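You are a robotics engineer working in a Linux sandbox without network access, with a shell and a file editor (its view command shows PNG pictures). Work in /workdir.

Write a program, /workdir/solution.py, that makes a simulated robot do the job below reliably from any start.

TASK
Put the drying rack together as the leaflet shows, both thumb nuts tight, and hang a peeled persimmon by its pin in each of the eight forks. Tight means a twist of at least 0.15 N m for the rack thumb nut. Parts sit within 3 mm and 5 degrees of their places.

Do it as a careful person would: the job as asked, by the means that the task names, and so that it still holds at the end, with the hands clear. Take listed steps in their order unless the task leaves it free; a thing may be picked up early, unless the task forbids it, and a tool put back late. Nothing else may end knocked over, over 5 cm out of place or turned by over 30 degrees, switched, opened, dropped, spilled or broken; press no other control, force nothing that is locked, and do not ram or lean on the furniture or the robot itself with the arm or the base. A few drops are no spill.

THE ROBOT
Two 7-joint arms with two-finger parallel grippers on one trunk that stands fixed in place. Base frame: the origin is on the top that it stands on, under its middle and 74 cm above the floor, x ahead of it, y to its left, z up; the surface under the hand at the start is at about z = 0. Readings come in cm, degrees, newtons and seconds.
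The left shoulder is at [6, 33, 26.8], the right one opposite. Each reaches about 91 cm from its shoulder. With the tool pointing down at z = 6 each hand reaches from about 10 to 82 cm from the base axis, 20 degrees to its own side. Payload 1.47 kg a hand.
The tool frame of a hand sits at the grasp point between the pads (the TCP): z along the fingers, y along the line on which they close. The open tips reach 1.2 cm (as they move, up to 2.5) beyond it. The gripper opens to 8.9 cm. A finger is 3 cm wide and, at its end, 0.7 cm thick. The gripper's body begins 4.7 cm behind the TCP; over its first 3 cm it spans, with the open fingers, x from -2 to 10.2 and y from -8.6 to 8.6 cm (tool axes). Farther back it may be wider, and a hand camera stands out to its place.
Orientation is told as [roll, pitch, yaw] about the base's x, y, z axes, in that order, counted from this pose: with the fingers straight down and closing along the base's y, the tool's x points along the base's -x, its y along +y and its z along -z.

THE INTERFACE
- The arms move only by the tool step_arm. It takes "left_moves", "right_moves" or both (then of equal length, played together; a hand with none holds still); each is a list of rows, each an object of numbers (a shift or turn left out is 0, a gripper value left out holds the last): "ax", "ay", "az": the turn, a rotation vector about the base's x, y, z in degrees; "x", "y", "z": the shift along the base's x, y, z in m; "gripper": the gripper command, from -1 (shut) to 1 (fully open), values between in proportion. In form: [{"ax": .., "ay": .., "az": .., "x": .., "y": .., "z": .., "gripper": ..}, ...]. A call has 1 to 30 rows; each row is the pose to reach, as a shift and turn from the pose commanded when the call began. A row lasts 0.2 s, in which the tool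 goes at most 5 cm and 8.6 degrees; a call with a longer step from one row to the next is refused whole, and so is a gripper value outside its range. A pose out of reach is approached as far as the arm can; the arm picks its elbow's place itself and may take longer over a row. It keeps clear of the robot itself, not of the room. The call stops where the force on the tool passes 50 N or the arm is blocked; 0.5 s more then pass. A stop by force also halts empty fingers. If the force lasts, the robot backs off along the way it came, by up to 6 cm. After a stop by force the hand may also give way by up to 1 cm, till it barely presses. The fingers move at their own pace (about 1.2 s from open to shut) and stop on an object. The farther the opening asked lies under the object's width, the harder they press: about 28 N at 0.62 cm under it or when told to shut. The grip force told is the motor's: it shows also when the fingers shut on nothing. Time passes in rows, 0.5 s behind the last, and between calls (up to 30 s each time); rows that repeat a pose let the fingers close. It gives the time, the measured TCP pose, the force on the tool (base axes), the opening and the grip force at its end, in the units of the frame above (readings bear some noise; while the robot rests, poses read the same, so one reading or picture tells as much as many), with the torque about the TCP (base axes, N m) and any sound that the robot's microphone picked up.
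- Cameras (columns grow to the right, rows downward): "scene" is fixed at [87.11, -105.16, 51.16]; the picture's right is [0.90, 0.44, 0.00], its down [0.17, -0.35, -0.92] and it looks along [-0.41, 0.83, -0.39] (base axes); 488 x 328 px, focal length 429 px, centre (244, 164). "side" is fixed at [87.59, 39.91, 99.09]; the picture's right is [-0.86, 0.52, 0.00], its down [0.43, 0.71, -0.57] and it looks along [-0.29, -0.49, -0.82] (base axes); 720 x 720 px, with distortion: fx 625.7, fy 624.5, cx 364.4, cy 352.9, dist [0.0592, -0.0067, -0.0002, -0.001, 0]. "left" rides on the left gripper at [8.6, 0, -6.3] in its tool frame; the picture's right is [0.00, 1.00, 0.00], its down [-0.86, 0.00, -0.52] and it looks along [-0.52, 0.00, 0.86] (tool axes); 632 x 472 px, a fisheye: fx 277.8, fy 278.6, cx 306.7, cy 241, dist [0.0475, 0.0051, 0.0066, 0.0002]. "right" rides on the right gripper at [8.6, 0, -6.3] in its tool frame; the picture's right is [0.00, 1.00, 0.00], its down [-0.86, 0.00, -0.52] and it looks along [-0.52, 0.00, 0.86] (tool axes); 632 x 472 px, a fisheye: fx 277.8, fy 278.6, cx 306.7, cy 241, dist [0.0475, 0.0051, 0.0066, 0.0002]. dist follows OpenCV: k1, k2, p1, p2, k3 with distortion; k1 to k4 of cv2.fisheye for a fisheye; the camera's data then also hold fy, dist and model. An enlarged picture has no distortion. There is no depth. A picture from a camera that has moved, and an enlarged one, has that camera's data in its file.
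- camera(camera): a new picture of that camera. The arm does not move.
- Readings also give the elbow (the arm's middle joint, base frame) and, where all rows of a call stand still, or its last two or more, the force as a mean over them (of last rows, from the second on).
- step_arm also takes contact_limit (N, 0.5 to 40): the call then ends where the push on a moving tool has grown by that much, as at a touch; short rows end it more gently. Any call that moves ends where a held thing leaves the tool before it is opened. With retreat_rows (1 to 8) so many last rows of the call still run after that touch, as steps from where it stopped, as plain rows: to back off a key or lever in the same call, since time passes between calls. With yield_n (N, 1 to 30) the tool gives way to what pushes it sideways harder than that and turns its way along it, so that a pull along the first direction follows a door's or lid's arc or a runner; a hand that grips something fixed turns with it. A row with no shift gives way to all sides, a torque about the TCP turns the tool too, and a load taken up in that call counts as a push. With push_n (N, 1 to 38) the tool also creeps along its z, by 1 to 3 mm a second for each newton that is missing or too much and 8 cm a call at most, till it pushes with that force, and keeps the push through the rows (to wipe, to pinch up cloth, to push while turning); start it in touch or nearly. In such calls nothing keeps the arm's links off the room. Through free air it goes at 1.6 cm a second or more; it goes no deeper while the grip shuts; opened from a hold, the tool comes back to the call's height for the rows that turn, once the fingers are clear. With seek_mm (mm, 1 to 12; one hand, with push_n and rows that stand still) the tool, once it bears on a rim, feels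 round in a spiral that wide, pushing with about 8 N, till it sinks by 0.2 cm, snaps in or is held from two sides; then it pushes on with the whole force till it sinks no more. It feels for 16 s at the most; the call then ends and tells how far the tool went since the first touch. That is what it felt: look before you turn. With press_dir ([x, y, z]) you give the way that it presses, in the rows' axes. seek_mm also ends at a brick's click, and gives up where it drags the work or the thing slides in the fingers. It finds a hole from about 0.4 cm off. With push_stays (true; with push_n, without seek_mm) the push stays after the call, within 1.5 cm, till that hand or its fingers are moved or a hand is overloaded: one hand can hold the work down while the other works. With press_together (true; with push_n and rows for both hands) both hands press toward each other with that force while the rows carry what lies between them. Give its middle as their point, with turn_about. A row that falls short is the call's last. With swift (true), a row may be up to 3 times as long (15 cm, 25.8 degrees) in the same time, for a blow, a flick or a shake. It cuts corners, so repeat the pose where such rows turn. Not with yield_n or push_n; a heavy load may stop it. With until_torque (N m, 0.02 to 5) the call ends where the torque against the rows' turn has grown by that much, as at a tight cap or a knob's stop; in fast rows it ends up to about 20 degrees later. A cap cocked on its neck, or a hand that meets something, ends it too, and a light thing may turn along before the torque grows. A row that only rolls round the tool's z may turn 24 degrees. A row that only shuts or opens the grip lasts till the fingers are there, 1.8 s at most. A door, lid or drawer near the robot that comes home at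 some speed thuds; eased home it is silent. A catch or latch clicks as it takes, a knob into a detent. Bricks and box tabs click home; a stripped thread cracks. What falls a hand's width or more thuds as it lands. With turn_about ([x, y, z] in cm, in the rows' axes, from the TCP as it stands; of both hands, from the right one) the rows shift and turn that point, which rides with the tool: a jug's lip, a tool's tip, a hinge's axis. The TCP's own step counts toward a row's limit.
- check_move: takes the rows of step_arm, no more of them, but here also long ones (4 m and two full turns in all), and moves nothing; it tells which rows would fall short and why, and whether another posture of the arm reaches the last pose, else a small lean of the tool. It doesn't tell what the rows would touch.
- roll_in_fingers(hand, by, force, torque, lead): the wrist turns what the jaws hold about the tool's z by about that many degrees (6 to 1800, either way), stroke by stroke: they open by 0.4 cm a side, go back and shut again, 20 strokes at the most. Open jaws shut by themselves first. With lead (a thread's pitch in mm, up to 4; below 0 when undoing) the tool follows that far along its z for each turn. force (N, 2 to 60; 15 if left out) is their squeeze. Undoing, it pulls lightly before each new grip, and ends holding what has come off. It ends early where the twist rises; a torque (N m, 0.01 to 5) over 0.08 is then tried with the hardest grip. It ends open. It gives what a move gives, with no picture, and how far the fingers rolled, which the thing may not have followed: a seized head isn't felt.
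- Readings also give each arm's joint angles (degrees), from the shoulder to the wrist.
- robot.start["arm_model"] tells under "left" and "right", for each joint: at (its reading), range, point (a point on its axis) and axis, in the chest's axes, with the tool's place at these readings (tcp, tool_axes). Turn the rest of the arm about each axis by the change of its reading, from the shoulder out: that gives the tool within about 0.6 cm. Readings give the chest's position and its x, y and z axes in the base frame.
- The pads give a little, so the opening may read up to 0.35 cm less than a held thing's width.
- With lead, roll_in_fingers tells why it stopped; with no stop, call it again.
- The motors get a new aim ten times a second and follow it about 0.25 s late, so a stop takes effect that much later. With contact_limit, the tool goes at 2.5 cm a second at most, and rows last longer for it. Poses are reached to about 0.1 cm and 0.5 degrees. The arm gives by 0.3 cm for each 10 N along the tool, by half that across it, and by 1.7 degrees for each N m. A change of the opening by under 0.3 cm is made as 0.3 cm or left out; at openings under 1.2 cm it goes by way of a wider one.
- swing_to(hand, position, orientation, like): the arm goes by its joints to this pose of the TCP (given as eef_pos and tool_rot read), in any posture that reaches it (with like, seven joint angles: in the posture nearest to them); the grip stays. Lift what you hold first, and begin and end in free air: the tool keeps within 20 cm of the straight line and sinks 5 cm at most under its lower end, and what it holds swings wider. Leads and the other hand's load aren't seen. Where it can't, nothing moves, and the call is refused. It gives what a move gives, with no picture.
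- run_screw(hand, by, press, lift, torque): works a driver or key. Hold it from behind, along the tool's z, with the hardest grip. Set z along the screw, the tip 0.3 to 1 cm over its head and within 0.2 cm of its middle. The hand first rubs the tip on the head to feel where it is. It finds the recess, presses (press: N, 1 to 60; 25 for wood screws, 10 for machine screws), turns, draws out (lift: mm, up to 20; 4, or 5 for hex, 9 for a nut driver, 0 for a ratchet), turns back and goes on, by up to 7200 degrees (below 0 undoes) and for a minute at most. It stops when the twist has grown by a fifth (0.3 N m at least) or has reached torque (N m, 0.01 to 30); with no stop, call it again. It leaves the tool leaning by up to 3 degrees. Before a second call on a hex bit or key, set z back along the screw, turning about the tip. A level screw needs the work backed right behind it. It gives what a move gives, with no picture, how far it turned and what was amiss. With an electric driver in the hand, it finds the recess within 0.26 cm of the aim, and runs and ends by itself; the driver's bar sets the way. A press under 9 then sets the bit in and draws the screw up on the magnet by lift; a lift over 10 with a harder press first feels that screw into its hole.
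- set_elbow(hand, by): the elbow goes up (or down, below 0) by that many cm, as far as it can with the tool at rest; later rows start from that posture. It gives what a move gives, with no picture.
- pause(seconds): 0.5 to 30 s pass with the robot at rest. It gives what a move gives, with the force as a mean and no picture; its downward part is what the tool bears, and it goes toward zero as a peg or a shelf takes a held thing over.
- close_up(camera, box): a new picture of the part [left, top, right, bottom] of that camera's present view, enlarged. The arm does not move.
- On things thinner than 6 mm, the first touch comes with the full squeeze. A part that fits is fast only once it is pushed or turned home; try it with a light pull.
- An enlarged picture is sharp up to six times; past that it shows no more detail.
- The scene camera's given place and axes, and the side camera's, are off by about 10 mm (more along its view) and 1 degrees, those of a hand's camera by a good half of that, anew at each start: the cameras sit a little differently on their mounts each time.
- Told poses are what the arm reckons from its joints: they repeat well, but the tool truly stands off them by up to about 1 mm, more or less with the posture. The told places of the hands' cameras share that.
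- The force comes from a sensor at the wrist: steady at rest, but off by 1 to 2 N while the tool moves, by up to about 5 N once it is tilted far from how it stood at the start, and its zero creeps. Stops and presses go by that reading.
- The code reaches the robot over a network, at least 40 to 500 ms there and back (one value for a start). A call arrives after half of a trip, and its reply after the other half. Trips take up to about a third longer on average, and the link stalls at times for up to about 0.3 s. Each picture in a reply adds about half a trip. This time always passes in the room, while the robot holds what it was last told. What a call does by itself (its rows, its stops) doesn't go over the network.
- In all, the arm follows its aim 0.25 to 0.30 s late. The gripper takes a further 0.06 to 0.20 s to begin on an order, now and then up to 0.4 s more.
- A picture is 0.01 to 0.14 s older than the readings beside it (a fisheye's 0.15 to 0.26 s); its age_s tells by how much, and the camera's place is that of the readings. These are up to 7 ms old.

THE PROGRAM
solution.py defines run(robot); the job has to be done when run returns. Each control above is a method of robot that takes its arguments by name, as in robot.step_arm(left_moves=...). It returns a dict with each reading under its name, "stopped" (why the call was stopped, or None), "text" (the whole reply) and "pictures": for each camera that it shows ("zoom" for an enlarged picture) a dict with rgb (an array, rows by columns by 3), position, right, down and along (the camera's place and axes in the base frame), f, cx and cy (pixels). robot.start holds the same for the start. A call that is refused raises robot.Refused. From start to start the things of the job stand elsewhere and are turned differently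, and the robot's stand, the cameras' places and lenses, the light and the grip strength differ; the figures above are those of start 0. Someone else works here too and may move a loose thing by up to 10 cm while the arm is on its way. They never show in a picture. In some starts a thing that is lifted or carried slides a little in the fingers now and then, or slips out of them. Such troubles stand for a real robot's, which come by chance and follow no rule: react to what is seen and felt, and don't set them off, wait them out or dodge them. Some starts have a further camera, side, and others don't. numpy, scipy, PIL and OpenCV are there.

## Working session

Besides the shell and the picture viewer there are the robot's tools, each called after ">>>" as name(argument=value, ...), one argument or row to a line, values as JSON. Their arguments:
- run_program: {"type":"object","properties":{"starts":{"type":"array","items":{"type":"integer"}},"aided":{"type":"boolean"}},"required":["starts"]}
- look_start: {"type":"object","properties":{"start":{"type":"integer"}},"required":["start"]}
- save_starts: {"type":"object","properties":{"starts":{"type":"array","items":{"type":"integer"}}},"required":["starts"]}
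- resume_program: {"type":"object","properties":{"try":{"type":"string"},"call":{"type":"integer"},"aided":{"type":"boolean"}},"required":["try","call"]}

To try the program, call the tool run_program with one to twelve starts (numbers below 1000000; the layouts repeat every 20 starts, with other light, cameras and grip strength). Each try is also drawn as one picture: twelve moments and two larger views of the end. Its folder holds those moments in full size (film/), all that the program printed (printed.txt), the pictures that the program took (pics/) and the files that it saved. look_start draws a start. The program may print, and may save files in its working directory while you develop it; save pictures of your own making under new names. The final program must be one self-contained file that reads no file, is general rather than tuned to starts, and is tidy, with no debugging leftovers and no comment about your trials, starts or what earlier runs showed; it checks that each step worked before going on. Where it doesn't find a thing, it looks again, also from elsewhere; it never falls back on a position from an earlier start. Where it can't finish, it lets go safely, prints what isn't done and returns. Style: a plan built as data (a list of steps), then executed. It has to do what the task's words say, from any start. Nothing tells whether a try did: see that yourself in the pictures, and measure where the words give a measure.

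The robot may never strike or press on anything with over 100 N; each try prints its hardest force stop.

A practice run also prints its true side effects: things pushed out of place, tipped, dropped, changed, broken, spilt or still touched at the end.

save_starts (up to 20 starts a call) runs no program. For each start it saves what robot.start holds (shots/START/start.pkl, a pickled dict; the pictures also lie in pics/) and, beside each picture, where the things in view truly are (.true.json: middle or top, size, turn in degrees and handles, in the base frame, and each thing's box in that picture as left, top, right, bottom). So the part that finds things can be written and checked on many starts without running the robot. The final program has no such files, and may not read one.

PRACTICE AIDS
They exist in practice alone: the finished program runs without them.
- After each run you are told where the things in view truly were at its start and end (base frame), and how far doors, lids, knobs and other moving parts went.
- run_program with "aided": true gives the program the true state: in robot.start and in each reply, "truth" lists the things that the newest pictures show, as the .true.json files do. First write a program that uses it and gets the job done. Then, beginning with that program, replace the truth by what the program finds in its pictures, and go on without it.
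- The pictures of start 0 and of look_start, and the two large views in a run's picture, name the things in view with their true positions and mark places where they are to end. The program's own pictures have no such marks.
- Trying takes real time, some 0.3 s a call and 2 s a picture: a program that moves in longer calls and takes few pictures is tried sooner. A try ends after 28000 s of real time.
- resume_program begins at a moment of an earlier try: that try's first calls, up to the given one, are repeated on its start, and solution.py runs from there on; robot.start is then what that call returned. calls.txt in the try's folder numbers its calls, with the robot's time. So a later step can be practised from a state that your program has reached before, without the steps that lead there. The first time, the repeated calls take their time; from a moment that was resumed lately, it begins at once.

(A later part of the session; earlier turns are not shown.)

```bash
cd /workdir; cat src/00_head.py src/50_scene.py src/37_kinds.py
```

```text
"""Builds the persimmon drying rack and hangs eight persimmons in it.

Lengths are in cm and angles in degrees, in the robot's base frame unless said otherwise.
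"""

import collections
import copy
import functools
import heapq
import itertools
import math
from dataclasses import dataclass, field

import cv2
import numpy as np
from scipy.optimize import linear_sum_assignment
from scipy.spatial import ConvexHull, cKDTree
from scipy.spatial.transform import Rotation

# ------------------------------------------------------------ what is where

PLAINLY_SHOWN = 0.44


def best_views(views, point):
    return sorted(views, key=lambda view: norm(view.eye.p - point) + 99.0 * (not view.clear(point[None])[0]))[:3]


def box_gaps(points, boxes):
    """For each box, the signed distance of the nearest point."""
    if not len(points):
        return np.full(len(boxes), 99.0)
    out = np.maximum(boxes[:, 0::2] - points[:, None], points[:, None] - boxes[:, 1::2])
    return (np.linalg.norm(np.maximum(out, 0.0), axis=2) + np.minimum(out.max(2), 0.0)).min(0)


def gaps(cloud, pose, boxes, floor=0.0):
    """For each box that rides with the pose, how far it keeps from the cloud and from the floor."""
    points = pose.local(cloud)
    points = points[((points > boxes[:, 0::2].min(0) - 5.0) & (points < boxes[:, 1::2].max(0) + 5.0)).all(1)]
    lowest = pose.p[2] + np.minimum(boxes[:, 0::2] * pose.R[2], boxes[:, 1::2] * pose.R[2]).sum(1)
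    return box_gaps(points, boxes), lowest - floor


@dataclass(eq=False)
class Place:
    """Where a part belongs in the base's frame, the offset and greatest lean it is brought in with, and where it was seen."""

    name: str
    kind: Kind
    seat: np.ndarray
    approach: np.ndarray
    lean: float = 0.0
    seen: Pose = None
    tight: bool = False


class Scene:
    """The base, the furniture, the loose and the placed parts, and the sightings and grips that proved wrong."""

    def __init__(self, places):
        self.places = places
        self.base = None
        self.bearers = None
        self.first_views = None
        self.trays, self.holders, self.leaflets, self.loose = [], [], [], []
        self.mistaken, self.missed, self.lost = [], [], []

    @property
    def mapped(self):
        return self.first_views is not None

    def placed(self, kind=None):
        return [place for place in self.places if place.seen and kind in (None, place.kind)]

    def mounted(self, but=None):
        """The leaflet and the placed parts, as shapes with their poses."""
        return [(LEAFLET, pose) for pose in self.leaflets] + [
            (place.kind.shape, self.base @ place.seen) for place in self.placed() if place is not but]

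    def loose_solids(self, but=None):
        return [(thing.kind.shape, thing.pose) for thing in self.loose if thing is not but]

    def solids(self, but=None):
        return [(BASE, self.base), *((TRAY, pose) for pose in self.trays), *((HOLDER, pose) for pose in self.holders),
                *self.mounted(but), *self.loose_solids(but)]

    def cloud(self, but=None, above=0.0):
        points = np.vstack([pose.at(shape.cloud) for shape, pose in self.solids(but)])
        return points[points[:, 2] > above]

    def screens(self, p, but=None):
        """What may stand in the way of a look at that point."""
        return [(shape, pose) for shape, pose in self.solids(but) if shape is LEAFLET
                or shape is not TRAY and np.linalg.norm(pose.at(shape.cloud[::7]) - p, axis=1).min() < 14.0]

    def floor(self, p):
        tops = [(self.base, (14.0, 7.5), BASE_TOP)] + [(tray, (15.3, 12.3), TRAY_FLOOR) for tray in self.trays]
        return next((top for pose, half, top in tops if (np.abs(pose.local(p)[:2]) < half).all()), 0.0)

    def find_base(self, views):
        found = Overhead([view.behind((LEAFLET, pose) for pose in self.leaflets) for view in views]).find(BASE_PATTERN, 1)
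        if not found:
            raise Trouble("the rack's base isn't to be seen")
        _, x, y, yaw = found[0]
        self.base = level(x, y, 0.0, self.base.yaw + wrap(yaw - self.base.yaw, 180.0) if self.base else yaw)

    def find_furniture(self, views):
        overhead = Overhead(views)
        for poses, shape, pattern, most in ((self.leaflets, LEAFLET, LEAFLET_PATTERN, 1), (self.trays, TRAY, TRAY_PATTERN, 2)):
            found = [locate(shape, [level(x, y, 0.0, yaw)], views, ON_TABLE, 1.2, 3.0, (0.5, 0.3))[0]
                     for _, x, y, yaw in overhead.find(pattern, most)]
            poses[:] = found + [old for old in poses if all(norm(old.p - new.p) > 20.0 for new in found)][:most - len(found)]

    def follow_base(self, views):
        """Finds the base anew if it no longer shows where it was."""
        if support(BASE, self.base, [view.behind(self.mounted()) for view in views], 0.2) < 0.35:
            before = self.base
            self.find_base(views)
            options = []
            for guess in (before, self.base):
                self.base = guess
                options.append(locate(BASE, [guess], [view.behind(self.mounted()) for view in views], ON_TABLE, 1.5))
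            self.base = max(options, key=lambda pair: pair[1])[0]

    def wanted(self, kind):
        return kind.count - len(self.placed(kind)) - sum(thing.kind is kind for thing in self.loose)

    def allows(self, thing, pose):
        """Whether the thing can lie that way: in nothing else, and on the floor or on something."""
        middle, cloud = pose.at([0.0, 0.0, thing.kind.middle]), pose.at(thing.kind.shape.cloud)
        if any(shape.contains(at.local(middle)) for shape, at in self.solids(thing) if shape not in (HOLDER, LEAFLET)):
            return False
        if any(norm(middle - other.middle) < 1.9 for other in self.loose if other is not thing):
            return False
        return cloud[:, 2].min() < self.floor(middle) + 1.4 or cKDTree(self.cloud(thing)).query(cloud)[0].min() < 0.8

    def admit(self, things):
        """Takes on the likeliest of the things, as long as some are wanted."""
        for thing in sorted(things, key=lambda thing: -thing.merit):
            if self.wanted(thing.kind) > 0 and thing not in self.loose and self.allows(thing, thing.pose):
                self.loose.append(thing)

    def find_loose(self, views):
        """Replaces the loose parts by those that the views show; each kind hides what lies behind it from the next."""
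        before, self.loose, doubtful = self.loose, [], []
        for kind in filter(self.wanted, KINDS):
            overhead = Overhead([view.behind(self.mounted() + self.loose_solids()) for view in views])
            for thing in self.matches(kind, overhead):
                thing.pose, shown = locate(kind.shape, thing.guesses, best_views(overhead.views, thing.middle), RESTING)
                thing.shown = shown * self.trust(thing)
                doubtful.append(thing)
            unseen = [thing for thing in before if not overhead.sees(thing.middle[None])]
            for things in (doubtful, unseen):
                self.admit(thing for thing in things if thing.kind is kind and thing.shown > PLAINLY_SHOWN)
        self.lost += [(thing.kind, thing.middle) for thing in before if all(norm(thing.middle - now.middle) > 2.0 for now in self.loose)]
        for kind in filter(self.wanted, KINDS):
            for thing in doubtful:
                thing.score *= self.nearness(thing) if thing.kind is kind else 1.0
            self.admit(self.strays(kind, views) + [thing for thing in doubtful if thing.kind is kind])

    def matches(self, kind, overhead, lenient=False):
        """Where the colours tell of a part of that kind."""
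        for pattern, attitudes in kind.rests:
            for score, x, y, yaw in overhead.find(pattern, self.wanted(kind) + 2, lenient):
                guesses = [level(x, y, overhead.lift or self.floor(vec(x, y, 0.0)), yaw) @ attitude for attitude in attitudes]
                yield Thing(kind, guesses[0], guesses, score)

    def strays(self, kind, views):
        """Parts that lie in no usual way: leaning, on top of something, or far off. Wood counts only where it is new."""
        rack = tuple(self.base.p[axis] + side * 17.0 for axis in (0, 1) for side in (-1, 1))
        matches, found = [], []
        for lift, area in ((0.0, WIDE_AREA), (2.5, WIDE_AREA), (5.0, rack), (9.0, rack), (13.0, rack)):
            screens = [(shape, pose) for shape, pose in self.mounted() + self.loose_solids()
                       if shape is kind.shape or pose.at(shape.cloud)[:, 2].max() > lift + 4.0]
            overhead = Overhead([view.behind(screens) for view in views], lift, area, self.first_views if kind is POSTS else None)
            matches += self.matches(kind, overhead, lenient=True)
        for thing in matches:
            thing.score *= self.nearness(thing)
        for thing in sorted(matches, key=lambda thing: -thing.score * self.trust(thing)):
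            if len(found) < self.wanted(kind) + 2 and all(norm((thing.middle - other.middle)[:2]) > 3.0 for other in found):
                near = best_views([view.behind(self.screens(thing.middle)) for view in views], thing.middle)
                thing.pose, shown = recognise(thing, near, self.floor(thing.middle))
                thing.shown = shown * self.trust(thing)
                found.append(thing)
        return found

    def trust(self, thing):
        """Less than 1 where such a part was looked for in vain."""
        return 0.5 ** sum(kind is thing.kind and norm(thing.middle - p) < 2.5 for kind, p in self.mistaken)

    def nearness(self, thing):
        """Up to 1 near where such a part got lost."""
        return 0.25 + 0.75 * max((math.exp(-(norm((thing.middle - p)[:2]) / 25.0) ** 2) for kind, p in self.lost if kind is thing.kind), default=0.0)

    def neighbour(self, thing, but):
        """The nearest loose part that may keep the fingers from the thing, or None."""
        tree = cKDTree(thing.cloud)
        near = {other: tree.query(other.cloud)[0].min() for other in self.loose if other not in but and other.kind.landings}
        return min((other for other in near if near[other] < 7.0), key=near.get, default=None)

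    def note_fall(self, kind, pose):
        """A part that left the fingers right over the next empty place is taken to sit there, till that is looked at."""
        self.lost.append((kind, pose.at([0.0, 0.0, kind.middle])))
        place = next((place for place in self.places if place.kind is kind and not place.seen), None)
        pose = self.base.inverse() @ pose
        if place and norm((pose.p - place.seat)[:2]) < 1.0 and pose.p[2] < place.seat[2] + 5.0:
            place.seen = level(*place.seat + NUT_RIDE * (kind is NUTS) * UP, round(pose.yaw / kind.period) * kind.period)

    def missing(self):
        """The names of what there should be more of."""
        return ["tray"] * (len(self.trays) < 2) + ["leaflet"] * (not self.leaflets) + [kind.name for kind in KINDS if self.wanted(kind)]


# ------------------------------------------------------- the things of the job

FULL_OPENING, TIPS_UNDER_HEAD = 8.9, 0.3


def tip_reach(opening):
    """How far the finger tips stand beyond the TCP; the fingers swing on 5.5 cm links."""
    return math.sqrt(5.5 ** 2 - (opening / 2 - 0.9) ** 2) - 3.0


@dataclass(eq=False)
class Handle:
    """A line through a part along which the fingers can close on it, and how far past it their tips may go."""

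    point: np.ndarray
    across: np.ndarray
    width: float
    depths: tuple
    cost: float = 0.0
    swings: bool = False


def handles(point, yaws, *details, **more):
    return [Handle(vec(*point), bearing(yaw), *details, **more) for yaw in yaws]


@dataclass(eq=False)
class Grip:
    """Where the finger tips' middle lies on a thing and how the tool is turned, in the thing's frame."""

    handle: Handle
    tips: Pose
    cost: float = 0.0

    @property
    def width(self):
        return self.handle.width

    @property
    def pivot(self):
        """The point about which the part swings in the fingers."""
        return self.handle.point if self.handle.swings else self.tips.p

    def tool(self, pose):
        return pose @ self.tips @ Pose((0.0, 0.0, -tip_reach(self.width)))


def from_above(handles_, height, cost=0.0):
    """Grips down an upright part with the tips at that height, and the camera on either side."""
    return [Grip(handle, Pose([*handle.point[:2], height], spin(heading(handle.across) + side) @ TOOL_DOWN), cost + handle.cost)
            for handle in handles_ for side in (-90, 90)]


def turned(attitude, yaws):
    return [level(0, 0, 0, yaw) @ attitude for yaw in yaws]


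def tipped(shape, tilt, middle):
    """The shape tipped by that angle and resting on the floor, with its middle over the origin."""
    axes = turn([0, tilt, 0])
    return Pose((-middle * axes[0, 2], 0, -(shape.cloud @ axes[2]).min()), axes)


@dataclass(eq=False)
class Kind:
    """A kind of part: how it looks and lies, how it is taken and set down, and how the tool may be turned to place it."""

    name: str
    shape: Shape
    count: int
    middle: float
    period: float
    tool_yaws: tuple
    colour: str
    coloured: np.ndarray
    rests: list
    landings: list
    handles: list
    top_grips: list
    pinch: float = FULL_OPENING


def post_kind():
    lying = tipped(POST, 90, POST_WOOD / 2)
    flats = [handle for z, cost in ((7.5, 0.0), (5.0, 0.1), (9.3, 0.5), (2.5, 0.3), (1.0, 0.6))
             for handle in handles((0, 0, z), (0, 90), POST_WIDTH, (0.7, 0.0), cost)]
    return Kind("post", POST, 2, POST_WOOD / 2, 90, (0, 90, 180, 270), "wood", POST.skins[0] * [0.6, 0.6, 1],
                rests=[(STANDING_POST_PATTERN, turned(Pose(), range(0, 90, 10))), (LYING_POST_PATTERN, turned(lying, (0, 180)))],
                landings=[(Pose(), 0.0), (lying, 4.0)], handles=flats, top_grips=from_above(flats[:2], POST_WOOD - 2.2))


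def rail_kind():
    bar = [handle for x in (0.0, -POST_PITCH, POST_PITCH) for handle in handles((x, 0, 0.8), (90,), RAIL_WIDTH, (0.55, 0.0), abs(x) / 4)]
    return Kind("rail", RAIL, 1, RAIL_THICK / 2, 180, (0, 180), "green", RAIL.cloud[np.abs(RAIL.cloud[:, 1]) > 1.5],
                rests=[(RAIL_PATTERN, [level(0, 0, z) for z in (0.0, 1.0)])],
                landings=[], handles=bar, top_grips=from_above(bar, 0.25))


def nut_kind():
    lying, overturned = tipped(NUT, 90, 1.2), tipped(NUT, 180, 1.2)
    flats = handles((0, 0, 1.25), range(0, 180, 45), NUT_FLATS, (0.8, 0.3, -0.1))
    faces = Handle(vec(0, 0, NUT_HEIGHT / 2), UP, NUT_HEIGHT, (0.8, 0.3), 0.7)
    return Kind("thumb nut", NUT, 2, 1.2, 45, tuple(range(0, 360, 45)), "red", NUT.skins[0] * [0.8, 0.8, 1],
                rests=[(NUT_PATTERN, turned(Pose(), range(0, 45, 9)) + turned(overturned, range(0, 45, 9)) + turned(lying, range(0, 360, 12)))],
                landings=[(Pose(), 0.0), (lying, 4.0)], handles=flats + [faces],
                top_grips=from_above(flats, 0.7) + from_above(flats, 1.2, 0.7))


def fruit_kind():
    """The soft fruit is taken by its pin's head, and by its body only where the head can't be got at."""
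    lying = tipped(FRUIT, 116, FRUIT_MIDDLE)
    head = handles((0, 0, FRUIT_HEIGHT - HEAD_THICK / 2), range(0, 180, 30), HEAD_WIDTH, (0.6, 0.45), swings=True)
    body = handles((0, 0, FRUIT_MIDDLE), range(0, 180, 30), 5.0, (1.2, 0.7), 15.0)
    return Kind("persimmon", FRUIT, 8, FRUIT_MIDDLE, 1, (90, 270), "orange", FRUIT.skins[0] * [0.8, 0.8, 0.9],
                rests=[(FRUIT_PATTERN, [Pose()] + turned(lying, range(0, 360, 15)))],
                landings=[(Pose(), 0.0), (tipped(FRUIT, 20, FRUIT_MIDDLE), 0.3), (tipped(FRUIT, 40, FRUIT_MIDDLE), 1.0), (lying, 4.0)],
                handles=head + body, top_grips=from_above(head, FRUIT_HEIGHT - HEAD_THICK - TIPS_UNDER_HEAD), pinch=0.3)


KINDS = RAILS, FRUITS, NUTS, POSTS = rail_kind(), fruit_kind(), nut_kind(), post_kind()


@dataclass(eq=False)
class Thing:
    """A loose part: how well its colours and its edges were seen, and the ways it may lie till it is seen from near."""

    kind: Kind
    pose: Pose
    guesses: list = field(default_factory=list)
    score: float = 1.0
    shown: float = 1.0

    @property
    def middle(self):
        return self.pose.at([0.0, 0.0, self.kind.middle])

    @property
    def cloud(self):
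        return self.pose.at(self.kind.shape.cloud)

    @property
    def merit(self):
        return self.score * self.shown
```

```bash
cd /workdir; cat dev/sum2.sh dev/trace.py dev/drops.py; ls runs | tail -5; ls runs/025; cat /tmp/t2.py /tmp/t4.py
```

```text
#!/bin/bash
# run [starts] : recovery trace
for d in $(ls -d /workdir/runs/$1_start${2:-*} | sort -t t -k3 -n); do echo "== $(basename $d) $(grep -c CONFIRMED $d/log.txt) conf; $(tail -1 $d/log.txt)"; grep -E "PRINT|Error|DROP|SLIP|INSPECTED|ODD|ASIDE" $d/log.txt | grep -v injected | sed -E 's/PRINT //; s/stopped in row [0-9]+ \((left|right) hand\): //; s/; the commanded pose.*//; s/a persimmon at //; s/persimmon/pers/g; s/thumb //g; s/ +/ /g; s/ tips.*//' | cut -c1-${W:-125} | head -${3:-60}; done
def _fmt(p): return f"{p.p} y{p.yaw:.1f} t{p.tilt:.1f}"
def _wrap(obj,name,after):
    f=getattr(obj,name) if not isinstance(obj,dict) else obj[name]
    def g(*a,**k):
        r=f(*a,**k); after(r,*a,**k); return r
    if isinstance(obj,dict): obj[name]=g
    else: setattr(obj,name,g)
_NAMES={BASE:'base',POST:'post',RAIL:'rail',NUT:'nut',FRUIT:'fruit',TRAY:'tray',LEAFLET:'leaflet'}
_QUIET=[0]; FITS=[]
def _quiet(name):
    f=getattr(Scene,name)
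    def g(*a,**k):
        _QUIET[0]+=1
        try: return f(*a,**k)
        finally: _QUIET[0]-=1
    setattr(Scene,name,g)
for _n in ('find_loose','find_furniture'): _quiet(_n)
_wrap(globals(),'locate',lambda r,shape,guesses,views,*a,**k: _QUIET[0] or (note('locate',_NAMES.get(shape),_fmt(r[0]),f'sup {r[1]:.2f}','moved',r[0].p-guesses[0].p),FITS.append((NCALL[0],_NAMES.get(shape),r[0].p,r[0].R))))
_wrap(globals(),'calibrate',lambda r,lens,*a: (note('calib',_fmt(r[0]),np.round(r[1],2),lens.offset.offset_from(Pose())),FITS.append((NCALL[0],'lens',lens.offset.p,lens.offset.R))))
_wrap(Scene,'find_loose',lambda r,s,*a,**k: note('loose',' | '.join(f"{t.kind.name[:4]} {np.round(t.middle,1)} t{t.pose.tilt:.0f} {t.score:.2f}/{t.shown:.2f}" for t in s.loose)))
_wrap(Job,'settled',lambda r,j,t,v: (note('settled',t.kind.name,_fmt(r),'sup',[round(support(t.kind.shape,r,[x]),2) for x in v]),FITS.append((NCALL[0],_NAMES[t.kind.shape],r.p,r.R))))
_wrap(Job,'take',lambda r,j,g,v: show(g.arm,f'took {g.thing.kind.name} open {g.opening}'))
def _true(t):
    c=[x for x in TRUTH.get('now',[]) if t.kind.name[-3:] in x['name'][-4:]]
    x=min(c,key=lambda x:norm(x['centre']-t.middle),default=None)
    return f"true {x['centre']} t{x.get('tilt')}" if x else 'true -'
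_wrap(Job,'inspect',lambda r,j,a,t: note('INSPECTED' if len(r)==3 else 'inspected',a.name[0],t.kind.name,np.round(t.middle,1),f't{t.pose.tilt:.0f}','sup',[round(support(t.kind.shape,t.pose,[x]),2) for x in r],_true(t)))
_wrap(globals(),'recognise',lambda r,t,v,f: note('recognise',t.kind.name,np.round(t.middle,1),f'sc{t.score:.2f} ->',np.round(r[0].at([0,0,t.kind.middle]),1),f't{r[0].tilt:.0f} sup {r[1]:.2f}'))
def _og(g,j,t):
    if not g: return note('ODD none')
    note('ODD',g.arm.name[0],f'w{g.grip.width} lean {math.degrees(math.acos(min(1,-g.tool.R[2,2]))):.0f} pitch {math.degrees(math.acos(np.clip(-g.grip.tips.R[2,2],-1,1))):.0f} cost {g.cost:.1f} tips',g.grip.tips.p,'open',g.opening)
_wrap(Job,'odd_grasp',_og)
_wrap(Job,'put_aside',lambda r,j: note('ASIDE',np.round(j.scene.loose[-1].middle,1),f't{j.scene.loose[-1].pose.tilt:.0f}'))
_lih=Job.look_in_hand
def _lih2(j):
    b=j.hold.pose; _lih(j); h=j.hold; d=h.pose.offset_from(b); d[:3]=h.pose.at(h.grip.tips.p)-b.at(h.grip.tips.p)
    note('in hand',h.kind.name,'change',d,'o',h.arm.opening,'g',h.arm.squeeze); FITS.append((NCALL[0],_NAMES[h.kind.shape],h.now.p,h.now.R))
Job.look_in_hand=_lih2
_wrap(Job,'touch',lambda r,j,pose,*a,**k: note('touch',f'{r-pose.p[2]:.2f}','z',f'{r:.2f}','in base',j.scene.base.local(j.hold.now.p)[:2],'F',j.arm.force))
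_wrap(Job,'press_down',lambda r,j,h: note('pressed',r,f'{j.hold.now.p[2]-h:.2f}',j.scene.base.local(j.hold.now.p)))
_wrap(Job,'stroke',lambda r,j,a,*x: r and show(a,'tight'))
_lv=Job.leave
def _lv2(j,place,pose): show(j.arm,'leave'); note('   held at',j.scene.base.local(j.hold.now.p)-place.seat); _lv(j,place,pose)
Job.leave=_lv2
_wrap(Job,'confirm',lambda r,j,p,a: note('CONFIRMED',p.name,p.seen.p-p.seat,f't{p.seen.tilt:.1f}','time',j.link.readings['time_s']))
_TI=Trouble.__init__
def _ti(self,*a): note('TROUBLE',*a); Exception.__init__(self,*a)
Trouble.__init__=_ti
_run=run
def run(robot):
    try: _run(robot)
    except Exception: note(_tb.format_exc()); raise
    finally: note('real',round(_tm.time()-_T0),'cpu',round(_tm.process_time())); dump(); _pk.dump(FITS,open('fits.pkl','wb'))
_PREV={}
_c2=Link.call
def _watch(self,control,**a):
    r=_c2(self,control,**a)
    if r.get('stopped') and 'left the tool' in str(r['stopped']): note('SLIP',[self.readings[k+'_eef_pos'] for k in('left','right')])
    if r.get('pictures') and r.get('truth'):
        for t in r['truth']:
            old=_PREV.setdefault(t['name'],[]); c=np.array(t['centre']); d=min([norm(c-o) for o in old],default=0)
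            tcp=min(norm(c-self.readings[k+'_eef_pos']) for k in('left','right'))
            if d>0.6 and tcp>5.5 and NCALL[0]>30: note('MOVED',t['name'],c,'yaw',t.get('yaw'),'tilt',t.get('tilt'),f'{d:.1f}')
            if d>0.6 and tcp>5.5 or not old: old.append(c)
        if True:
            for t in r['truth']: _PREV[t['name']].append(np.array(t['centre']))
    return r
Link.call=_watch
import random as _rd
_BUDGET={POSTS:3,RAILS:2,NUTS:3,FRUITS:7}; _P={POSTS:0.6,RAILS:0.7,NUTS:0.6,FRUITS:0.5}
_tr=Job.travel; _pa=Job.put_aside; _ASIDE=[0]
def _pa2(j):
    _ASIDE[0]=1
    try: _pa(j)
    finally: _ASIDE[0]=0
Job.put_aside=_pa2
def _tr2(j,arm,goal):
    h=j.hold
    if h and _BUDGET[h.kind]>0 and _rd.random()<_P[h.kind]*(0.15 if _ASIDE[0] else 1):
        _BUDGET[h.kind]-=1
        P=way_to(j.scene,arm,goal,h); u=_rd.random(); S=np.cumsum([0]+[norm((b.p-a.p)*[1,1,0.15]) for a,b in zip(P,P[1:])]); k=int(np.searchsorted(S,u*S[-1]*0.95)); k=max(1,min(k,len(P)-1))
        P=P+P[-1:]*3
        if k>6: arm.follow(P[:k-6]); P=P[k-6:]; k=6
        rows=arm.rows([p.offset_from(arm.aim) for p in P[:k+3]]); R=rows[arm.name+'_moves']
        for r in R[k-1:]: r['gripper']=float(np.clip(2*(h.grip.width+1.0)/FULL_OPENING-1,-1,1))
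        j.link.call('step_arm',**rows); arm.aim=arm.pose; arm.wait(1.0); arm.grip(max(0.0,h.grip.width-h.kind.pinch))
        note('DROP',h.kind.name,np.round(h.now.at([0,0,h.kind.middle]),1),'base',np.round(j.scene.base.local(h.now.p),1))
        raise Trouble('injected')
    _tr(j,arm,goal)
Job.travel=_tr2
025_start13
025_start15
025_start16
025_start17
025_start8
exec(open('/workdir/dev/lib.py').read())
import time
def scene_of(run,s):
    L=loadlog(run,s); ln=lenses(run,s); sc=Scene(rack_places())
    W=[(n,mkview(p,ln[p['cam']])) for n,p in L.items() if not p['zoom'] and p['cam'] in ln]
    V=[v for n,v in W[:6]]; f=[f for f in loadfits(run,s) if f[1]=='base'][0]; sc.base=Pose(f[2],f[3])
    t=time.time(); sc.find_furniture(V); sc.find_loose(V); rep(sc,t)
    sc.holders=[t.pose for t in sc.loose if t.kind is POSTS]; sc.bearers=sc.loose[0].pose; sc.first_views=V
    return sc,W
def rep(sc,t,kinds=KINDS): print(round(time.time()-t,1),' | '.join(f"{t.kind.name[:4]} {np.round(t.middle,1)} t{t.pose.tilt:.0f} {t.score:.2f}/{t.shown:.2f}" for t in sc.loose if t.kind in kinds))
if __name__=='__main__':
    sc,W=scene_of(20,11); sc.places[0].seen=level(*sc.places[0].seat)
    R=[v for n,v in W if n>=184]
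    for k in range(0,36,12):
        t=time.time(); sc.find_loose(R[k:k+6]); rep(sc,t,[POSTS])
exec(open('/tmp/t2.py').read().split("if __name__")[0])
import pickle
class R: pass
def at(kind,mid,tilt,hd): return level(*mid,hd)@Pose(R=turn([0,tilt,0]))@Pose((0,0,-kind.middle))
def test(sc,arms,kind,pose):
    th=Thing(kind,pose); t=time.time(); G=list(odd_grips(th,sc.floor(th.middle))); t1=time.time()-t
    for arm in arms:
        t=time.time(); O=list(itertools.islice(grasps(sc,arm,th,G),16)); t2=time.time()-t
        s=f'{kind.name[:4]} {th.middle.round(0)} t{pose.tilt:.0f} {arm.name[0]} {len(G)} {t2:.1f}s n{len(O)}'
        if O:
            g=O[0]; t=time.time(); l=next(landings(sc,arm,kind,g.grip.tool(Pose()).inverse()),None)
            s+=f' w{g.grip.width} lean {math.degrees(math.acos(min(1,-g.tool.R[2,2]))):.0f} pitch {math.degrees(math.acos(np.clip(-g.grip.tips.R[2,2],-1,1))):.0f} cost {g.cost:.1f} {g.grip.tips.p.round(2)} land {l and (l.p.round(0).tolist(),round(l.tilt))} {time.time()-t:.1f}s'
        print(s)
if __name__=='__main__':
  for run,s,cases in ((20,11,[(POSTS,(58.3,-0.3,2.7),108,0),(POSTS,(45,-2,0.97),90,180),(POSTS,(45,-2,0.97),90,90),(NUTS,(45,0,0.7),180,0),(NUTS,(45,0,1.3),90,70),(FRUITS,(45,-1,2.6),116,20)]),(20,2,[(FRUITS,(42.6,14.5,2.99),116,-149),(FRUITS,(47.9,-47.7,3.07),89,-127)]),(20,0,[(FRUITS,(38.76,-27.3,3.1),118,150)]),(19,13,[(NUTS,(50.2,-33.2,1.8),90,54)])):
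    rep=lambda *a:0
    sc,W=scene_of(run,s); r=R(); r.start=pickle.load(open(f'/workdir/shots/{s}/start.pkl','rb')); link=Link(r); arms=[Arm(link,n) for n in('right','left')]
    print(s,sc.base.p.round(0),round(sc.base.yaw))
    if s!=11: sc.loose=[t for t in sc.loose if t.kind is FRUITS]
    for kind,mid,tilt,hd in cases: test(sc,arms,kind,at(kind,mid,tilt,hd))ls: cannot access 'runs/025': No such file or directory
```

```bash
cd /workdir; dev/sum2.sh 025 10 70; dev/sum2.sh 025 15 80
```

```text
== 025_start10 3 conf; 746 real 1435 cpu 441
130 ODD r w2.6 lean 15 pitch 15 cost 0.0
145 ASIDE [46. 5. 1.2] t0
159 ODD r w2.6 lean 15 pitch 15 cost 0.3
174 ASIDE [46. 5. 1.2] t0
186 ODD r w2.6 lean 15 pitch 15 cost 0.1
201 ASIDE [46. 5. 1.2] t0
215 ODD r w2.6 lean 15 pitch 15 cost 0.1
230 ASIDE [46. 5. 1.2] t0
244 ODD r w2.6 lean 15 pitch 15 cost 0.1
259 ASIDE [46. 5. 1.2] t0
271 ODD r w2.6 lean 15 pitch 15 cost 0.1
286 ASIDE [46. 5. 1.2] t0
298 ODD r w2.6 lean 15 pitch 15 cost 0.1
313 ASIDE [46. 5. 1.2] t0
327 ODD r w2.6 lean 15 pitch 15 cost 0.1
342 ASIDE [46. 5. 1.2] t0
354 ODD r w2.6 lean 15 pitch 15 cost 0.1
369 ASIDE [46. 5. 1.2] t0
381 ODD r w2.6 lean 15 pitch 15 cost 0.1
385 a tight nut on the first stud: the nut has moved
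412 ODD r w2.6 lean 15 pitch 15 cost 0.1
424 DROP nut [46. 5.1 5.7] base [-5.8 11.9 4.4]
452 INSPECTED r nut [34.7 6.3 1.4] t14 sup [0.59, 0.68, 0.69] true [34.7, 6.2, 1.1] t15
464 DROP nut [40.3 0.1 17.9] base [-12.7 8.6 16.7]
491 INSPECTED r nut [35.8 -7.7 0.7] t180 sup [0.53, 0.67, 0.38] true [35.9, -7.8, 1.0] t180
491 ODD none
491 a tight nut on the first stud: there is no way to take the nut as it lies
515 INSPECTED r nut [35.8 -7.7 0.7] t180 sup [0.53, 0.7, 0.66] true [35.9, -7.8, 1.0] t180
515 ODD none
515 a tight nut on the first stud: there is no way to take the nut as it lies
539 INSPECTED r nut [35.8 -7.7 0.7] t180 sup [0.53, 0.7, 0.43] true [35.9, -7.8, 1.0] t180
539 ODD none
539 a tight nut on the first stud: there is no way to take the nut as it lies
564 INSPECTED r nut [35.8 -7.7 0.7] t179 sup [0.52, 0.7, 0.63] true [35.9, -7.8, 1.0] t180
564 ODD none
564 a tight nut on the first stud: there is no way to take the nut as it lies
589 INSPECTED r nut [35.8 -7.7 0.7] t180 sup [0.52, 0.66, 0.59] true [35.9, -7.8, 1.0] t180
589 ODD none
589 a tight nut on the first stud: there is no way to take the nut as it lies
616 INSPECTED r nut [35.8 -7.7 0.7] t180 sup [0.53, 0.71, 0.66] true [35.9, -7.8, 1.0] t180
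616 ODD none
616 a tight nut on the first stud: there is no way to take the nut as it lies
643 INSPECTED r nut [35.8 -7.7 0.7] t180 sup [0.53, 0.71, 0.65] true [35.9, -7.8, 1.0] t180
643 ODD none
643 a tight nut on the first stud: there is no way to take the nut as it lies
666 a tight nut on the first stud: the nut isn't where it was seen
691 INSPECTED r nut [35.8 -7.7 0.7] t180 sup [0.53, 0.71, 0.51] true [35.9, -7.8, 1.0] t180
691 ODD none
691 a tight nut on the first stud: there is no way to take the nut as it lies
718 INSPECTED r nut [35.8 -7.7 0.7] t180 sup [0.53, 0.7, 0.65] true [35.9, -7.8, 1.0] t180
718 ODD none
718 a tight nut on the first stud: there is no way to take the nut as it lies
742 a tight nut on the first stud: the nut isn't where it was seen
746 Not done: the nut at the first stud, the second stud.
746 Not done: the pers at fork 1, fork 2, fork 3, fork 4, fork 5, fork 6, fork 7, fork 8.
== 025_start15 21 conf; 1672 real 2847 cpu 935
59 DROP post [ 46.4 -32.5 14.9] base [-24.1 7.9 9.6]
112 DROP post [52.4 -4.9 14.8] base [3.5 1.7 9.6]
144 DROP post [53.9 -0.3 13.4] base [8.1 0. 8.2]
171 INSPECTED r post [55.8 -5.6 3. ] t90 sup [0.44, 0.63, 0.6] true [57.1, -5.5, 3.0] t90
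182 ODD r w2.0 lean 1 pitch 90 cost 4.5
198 ASIDE [40. -4. 1.] t90
209 INSPECTED r post [40.1 -4. 1. ] t90 sup [0.62, 0.51, 0.66] true [40.0, -5.3, 1.0] t90
213 ODD l w2.0 lean 30 pitch 60 cost 0.6
229 ASIDE [40. -8.5 5.2] t0
273 DROP rail [53.9 -4.7 17.6] base [ 3.7 0.1 16.8]
296 INSPECTED r rail [58.1 3.6 3.7] t18 sup [0.64, 0.67, 0.67] true [58.1, 3.6, 3.6] t18
300 ODD l w2.4 lean 17 pitch 5 cost 11.4
316 ASIDE [52.5 27.1 2.3] t0
599 DROP pers [ 64.1 -12.1 16.8] base [ -3.9 -10. 14.6]
623 INSPECTED r pers [ 65.1 -22.8 2.6] t28 sup [0.64, 0.68, 0.57] true [65.1, -22.3, 3.5] t28
624 ODD r w1.6 lean 28 pitch 0 cost 1.1
642 ASIDE [46. 15.5 2.7] t0
678 DROP pers [ 65.1 -12.5 16.9] base [ -4.4 -11. 14.7]
704 INSPECTED r pers [ 69.5 -14.7 2.6] t116 sup [0.57, 0.45, 0.61] true [69.9, -13.8, 2.1] t116
705 ODD r w1.6 lean 0 pitch 116 cost 0.6
723 ASIDE [ 41.5 -10. 2.2] t0
738 DROP pers [62.4 -9.4 18.3] base [-1.1 -8.3 16.1]
769 DROP pers [51.6 12.2 16.8] base [20.6 2.1 14.6]
794 INSPECTED l pers [50.9 12.5 3.2] t117 sup [0.65, 0.62, 0.63] true [51.7, 12.0, 2.6] t116
798 ODD l w5.0 lean 0 pitch 117 cost 21.3
813 ASIDE [46. 15.5 3.2] t116
823 INSPECTED l pers [45.9 15.6 3.2] t117 sup [0.64, 0.72, 0.68] true [45.0, 15.1, 2.6] t116
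828 ODD r w1.6 lean 0 pitch 117 cost 0.4
846 ASIDE [46. 15.5 3. ] t19
904 DROP pers [ 44.7 -34.1 10.9] base [-25.6 9.8 8.6]
929 INSPECTED r pers [ 52.5 -37.6 3.2] t116 sup [0.64, 0.54, 0.66] true [52.8, -36.6, 2.6] t116
934 ODD r w1.6 lean 0 pitch 116 cost 1.9
951 ASIDE [46. 15.5 2.7] t0
1007 fork 7: the pers isn't where it was seen
1034 fork 7: the pers isn't where it was seen
1060 fork 7: the pers isn't where it was seen
1086 fork 7: the pers isn't where it was seen
1111 fork 7: the pers isn't where it was seen
1136 fork 7: the pers isn't where it was seen
1163 fork 7: the pers isn't where it was seen
1190 fork 7: the pers isn't where it was seen
1227 fork 8: no loose pers is to be seen
1254 fork 8: the pers isn't where it was seen
1281 fork 8: the pers isn't where it was seen
1309 fork 8: the pers isn't where it was seen
1333 fork 8: the pers isn't where it was seen
1359 fork 8: the pers isn't where it was seen
1384 fork 8: the pers isn't where it was seen
1411 fork 8: the pers isn't where it was seen
1427 fork 8: no loose pers is to be seen
1451 fork 8: the pers isn't where it was seen
1477 fork 8: the pers isn't where it was seen
1502 fork 8: the pers isn't where it was seen
1529 fork 8: the pers isn't where it was seen
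1554 fork 8: the pers isn't where it was seen
1589 a last look at fork 8: the pers isn't where it was seen
1616 a last look at fork 8: the pers isn't where it was seen
1643 a last look at fork 8: the pers isn't where it was seen
1670 a last look at fork 8: the pers isn't where it was seen
1672 Not done: the pers at fork 8.
```

```bash
cd /workdir; cat src/40_arms.py
```

```text
# ---------------------------------------------------------------------- arms

SHOULDERS = {"left": vec(6.0, 33.0, 26.8), "right": vec(6.0, -33.0, 26.8)}
WRIST_BACK, WRIST_ASIDE, UPPER_ARM, ARM_SPAN, ARM_RADIUS = 24.7, 7.6, 29.7, 64.9, 6.0
TWIST_LIMIT = 150.0
STILL = np.zeros(6)


class Trouble(Exception):
    """A step didn't work out; the message says how."""


def tool_axes(yaw, lean=(0.0, 0.0, 0.0)):
    return turn(lean) @ spin(yaw) @ TOOL_DOWN


def yaw_and_lean(axes):
    lean = between(-UP, axes[:, 2])
    return heading((turn(-lean) @ axes @ TOOL_DOWN)[:, 0]), lean


def hand_boxes(opening):
    """The hand as boxes (x0, x1, y0, y1, z0, z1) in the tool frame: two finger ends, then the rest."""
    tip, pad = tip_reach(opening), opening / 2
    boxes = [(-half, half, *sorted((side * (pad + inner), side * (pad + outer))), tip + z0, tip + z1)
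             for half, inner, outer, z0, z1 in ((1.5, 0.0, 0.75, -2.6, 0.0), (1.5, 0.0, 1.9, -4.6, -2.6), (2.0, 0.3, 4.1, -9.0, -4.6))
             for side in (-1, 1)]
    return np.array(boxes + [(-2.0, 2.0, -5.2, 5.2, -6.3, -4.7), (-3.8, 3.8, -5.2, 5.2, -16.0, -6.3), (-6.5, -3.5, -2.2, 2.2, -15.0, -9.5),
                             (-4.6, 4.6, -4.6, 4.6, -26.0, -16.0), (3.0, 10.4, -2.2, 2.2, -10.5, -4.7)])


def box_corners(box):
    return np.array(list(itertools.product(box[0:2], box[2:4], box[4:6])))


@functools.lru_cache(maxsize=None)
def hand_screen(opening):
    """The hand as its own camera sees it."""
    shape = Shape(1.0, 1.5)
    for box in hand_boxes(opening)[:-1]:
        shape.block(box_corners(box))
    return shape.done()


class Link:
    """The robot, with its newest readings."""

    def __init__(self, robot):
        self.robot = robot
        self.readings = robot.start

    def call(self, control, **arguments):
        try:
            reply = getattr(self.robot, control)(**arguments)
        except self.robot.Refused as refusal:
            raise Trouble(f"{control} was refused: {refusal}") from None
        if "left_eef_pos" in reply:
            self.readings = reply
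        return reply


class Arm:
    """One arm with its gripper and camera. Rows count from aim, the pose last commanded."""

    def __init__(self, link, name):
        self.link, self.name = link, name
        self.shoulder = SHOULDERS[name]
        self.side = 1.0 if name == "left" else -1.0
        self.lens = Lens()
        self.optics = link.robot.start["pictures"][name]
        self.mount = self.pose.inverse() @ View(self.optics, self.lens).told
        self.aim = self.pose

    def read(self, what):
        return self.link.readings[f"{self.name}_{what}"]

    @property
    def pose(self):
        angles = Rotation.from_euler("xyz", self.read("tool_rot"), degrees=True)
        return Pose(self.read("eef_pos"), angles.as_matrix() @ TOOL_DOWN)

    @property
    def opening(self):
        return float(self.read("opening"))

    @property
    def squeeze(self):
        return float(self.read("gripper_force"))

    @property
    def force(self):
        return np.array(self.read("contact_force"), float)

    def neutral_yaw(self, p):
        """The yaw at which the last joint is in the middle of its range."""
        return heading(p - self.shoulder) + 180.0

    def posed(self, p, twist=0.0):
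        return Pose(p, tool_axes(self.neutral_yaw(np.asarray(p, float)) + twist))

    def twist(self, pose):
        return wrap(yaw_and_lean(pose.R)[0] - self.neutral_yaw(pose.p))

    def spare_reach(self, pose):
        along = pose.R[:, 2]
        wrist = pose.p - WRIST_BACK * along - self.shoulder
        depth = wrist @ along
        return ARM_SPAN - math.hypot(depth, norm(wrist - depth * along) - WRIST_ASIDE)

    def reaches(self, pose, spare=0.7):
        return self.spare_reach(pose) > spare and abs(self.twist(pose)) < TWIST_LIMIT

    def within_reach(self, p, spare=2.5):
        """The point itself, or the nearest one toward the shoulder that the tool reaches pointing down."""
        p = np.array(p, float)
        while self.spare_reach(self.posed(p)) < spare:
            p[:2] += unit((self.shoulder - p)[:2])
        return p

    def eased(self, pose, most=30.0):
        """The pose, leaning outward about the finger tips by as much as the arm needs to reach it."""
        axis, tips = np.cross(unit((pose.p - self.shoulder) * [1, 1, 0]), UP), vec(0.0, 0.0, tip_reach(0.0))
        for lean in np.arange(most + 0.5):
            leaning = Pose(pose.at(tips), turn(lean * axis) @ pose.R) @ Pose(-tips)
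            if self.spare_reach(leaning) > 0.75:
                break
        return leaning

    def forearm(self, pose):
        """Points along the forearm, from the wrist toward the raised elbow."""
        along = pose.R[:, 2]
        back = pose.p - WRIST_BACK * along
        inward = self.shoulder - back
        wrist = back + WRIST_ASIDE * unit(inward - (inward @ along) * along)
        way, span = unit(wrist - self.shoulder), norm(wrist - self.shoulder)
        ahead = min((span ** 2 + UPPER_ARM ** 2 - (ARM_SPAN - UPPER_ARM) ** 2) / (2 * span), UPPER_ARM)
        elbow = self.shoulder + ahead * way + math.sqrt(max(UPPER_ARM ** 2 - ahead ** 2, 0.0)) * unit(UP - way[2] * way)
        return np.linspace(wrist, elbow, 8)

    def route(self, start, goal, stride=3.5, by=()):
        """Poses from start to goal, by way of points, that never take the last joint past its stop."""
        corners = np.array([start.p, *by, goal.p])
        lengths = np.r_[0.0, np.cumsum(np.linalg.norm(np.diff(corners, axis=0), axis=1) + 1e-9)]
        turn0, turn1 = (np.r_[self.twist(pose), yaw_and_lean(pose.R)[1]] for pose in (start, goal))
        count = math.ceil(lengths[-1] / stride + (abs(turn1[0] - turn0[0]) + norm(turn1[1:] - turn0[1:])) / 7.5)
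        poses = []
        for share in np.arange(1, count + 1) / count:
            p = vec(*(np.interp(share * lengths[-1], lengths, corners[:, axis]) for axis in range(3)))
            twist, *lean = turn0 + share * (turn1 - turn0)
            poses.append(Pose(p, tool_axes(self.neutral_yaw(p) + twist, lean)))
        return poses

    def way(self, start, *goals, stride=3.5):
        """The routes from goal to goal, joined."""
        return [pose for a, b in zip((start, *goals), goals) if norm(b.offset_from(a)) > 1e-3 for pose in self.route(a, b, stride)]

    def rows(self, twists, opening=None):
        names, scales = ("x", "y", "z", "ax", "ay", "az"), (0.01, 0.01, 0.01, 1, 1, 1)
        grip = {} if opening is None else {"gripper": float(np.clip(2 * opening / FULL_OPENING - 1, -1, 1))}
        return {f"{self.name}_moves": [dict(zip(names, map(float, np.multiply(twist, scales))), **grip) for twist in twists]}

    def step(self, twists, opening=None, **options):
        """Plays rows given as twists from the aim. Gives why it was stopped, or None."""
        reply = self.link.call("step_arm", **self.rows(twists, opening), **options)
        end = self.aim.nudged(np.asarray(twists[-1], float))
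        if reply["stopped"] and "contact_limit" in options and norm(twists[-1][3:]) < 1e-6:
            way = unit(end.p - self.aim.p)
            self.aim = self.aim.shifted(way * (way @ (self.pose.p - self.aim.p)))
        elif reply["stopped"] or "push_n" in options or "yield_n" in options:
            self.aim = self.pose
        else:
            self.aim = end
        error = self.pose.offset_from(self.aim)
        if norm(error[:3]) > 0.4 or norm(error[3:]) > 2.5:
            self.aim = self.pose
        return reply["stopped"]

    def follow(self, poses):
        """Goes through free air along poses that lie a row apart, and has to arrive."""
        poses = poses + poses[-1:]
        for first in range(0, len(poses), 22):
            stopped = self.step([pose.offset_from(self.aim) for pose in poses[first:first + 22]])
            if stopped:
                raise Trouble(f"the {self.name} hand was stopped: {stopped}")
        error = self.pose.offset_from(poses[-1])
        if norm(error[:3]) > 1.0 or norm(error[3:]) > 4.0:
            raise Trouble(f"the {self.name} hand fell short of its goal")

    def go(self, *goals, stride=3.5):
        self.follow(self.way(self.aim, *goals, stride=stride) or [self.aim])

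    def slide(self, p):
        """A straight move that leaves the tool's axes as they are."""
        self.follow([Pose(q, self.aim.R) for q in np.linspace(self.aim.p, p, 2 + int(norm(p - self.aim.p) / 3.5))[1:]])

    def could_go(self, *goals):
        """Whether the joints allow that way; nothing moves."""
        poses = [pose for a, b in zip((self.aim, *goals), goals) for pose in self.route(a, b)[::-5][::-1]]
        twists = [pose.offset_from(self.aim) for pose in poses[:30]]
        return "every row is in reach" in self.link.call("check_move", **self.rows(twists))["text"]

    def feel(self, shift, limit, stride=0.5):
        """A straight move that ends at a touch of that many newtons. Gives why it was stopped, or None."""
        count = int(np.clip(math.ceil(norm(shift) / stride), 1, 29))
        shares = [*(np.arange(1, count + 1) / count), 1.0]
        return self.step([np.r_[share * np.asarray(shift), 0, 0, 0] for share in shares], contact_limit=limit)

    def roll(self, angle, rate, **options):
        """Turns about the tool's z, clockwise as seen along the fingers."""
        count = math.ceil(abs(angle) / rate)
        return self.step([np.r_[0, 0, 0, self.aim.R[:, 2] * angle * k / count] for k in range(1, count + 1)], **options)

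    def grip(self, opening):
        self.step([STILL], opening)

    def wait(self, seconds=0.5):
        self.link.call("pause", seconds=seconds)

    def screens(self):
        return [(hand_screen(round(self.opening, 1)), self.pose)]

    def wide_view(self):
        picture = self.link.call("camera", camera=self.name)["pictures"][self.name]
        return View(picture, self.lens, self.screens())

    def outlook(self, pose):
        """A view with no picture in it, as the camera would have it with the tool at that pose."""
        view = View(self.optics, self.lens)
        view.told = pose @ self.mount
        return view

    def close_view(self, points, border=1.0):
        """An enlarged picture of the given points with some room about them."""
        whole = self.outlook(self.pose)
        points = np.asarray(points, float).reshape(-1, 3)
        pixels = whole.project(points)
        room = border * whole.focal[0] / np.linalg.norm(points - whole.eye.p, axis=1).min()
        low, high = pixels.min(0) - room, pixels.max(0) + room
        half = float(np.clip((high - low).max() / 2, 45, 200))
        middle = np.clip((low + high) / 2, half, whole.size - half)
        box = [int(v) for v in (*(middle - half), *(middle + half))]
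        picture = self.link.call("close_up", camera=self.name, box=box)["pictures"]["zoom"]
        return View(picture, self.lens, self.screens())

    def unfold(self, position):
        """Swings to the position with the elbow up and the last joint mid-range."""
        outward = heading(position - self.shoulder)
        self.link.call("swing_to", hand=self.name, position=[float(v) for v in position],
                       orientation=[0.0, 0.0, float(wrap(outward + 180.0))], like=[-self.side * outward, 0, 0, 110, 0, 75, 0])
        self.wait()
        self.aim = self.pose
```

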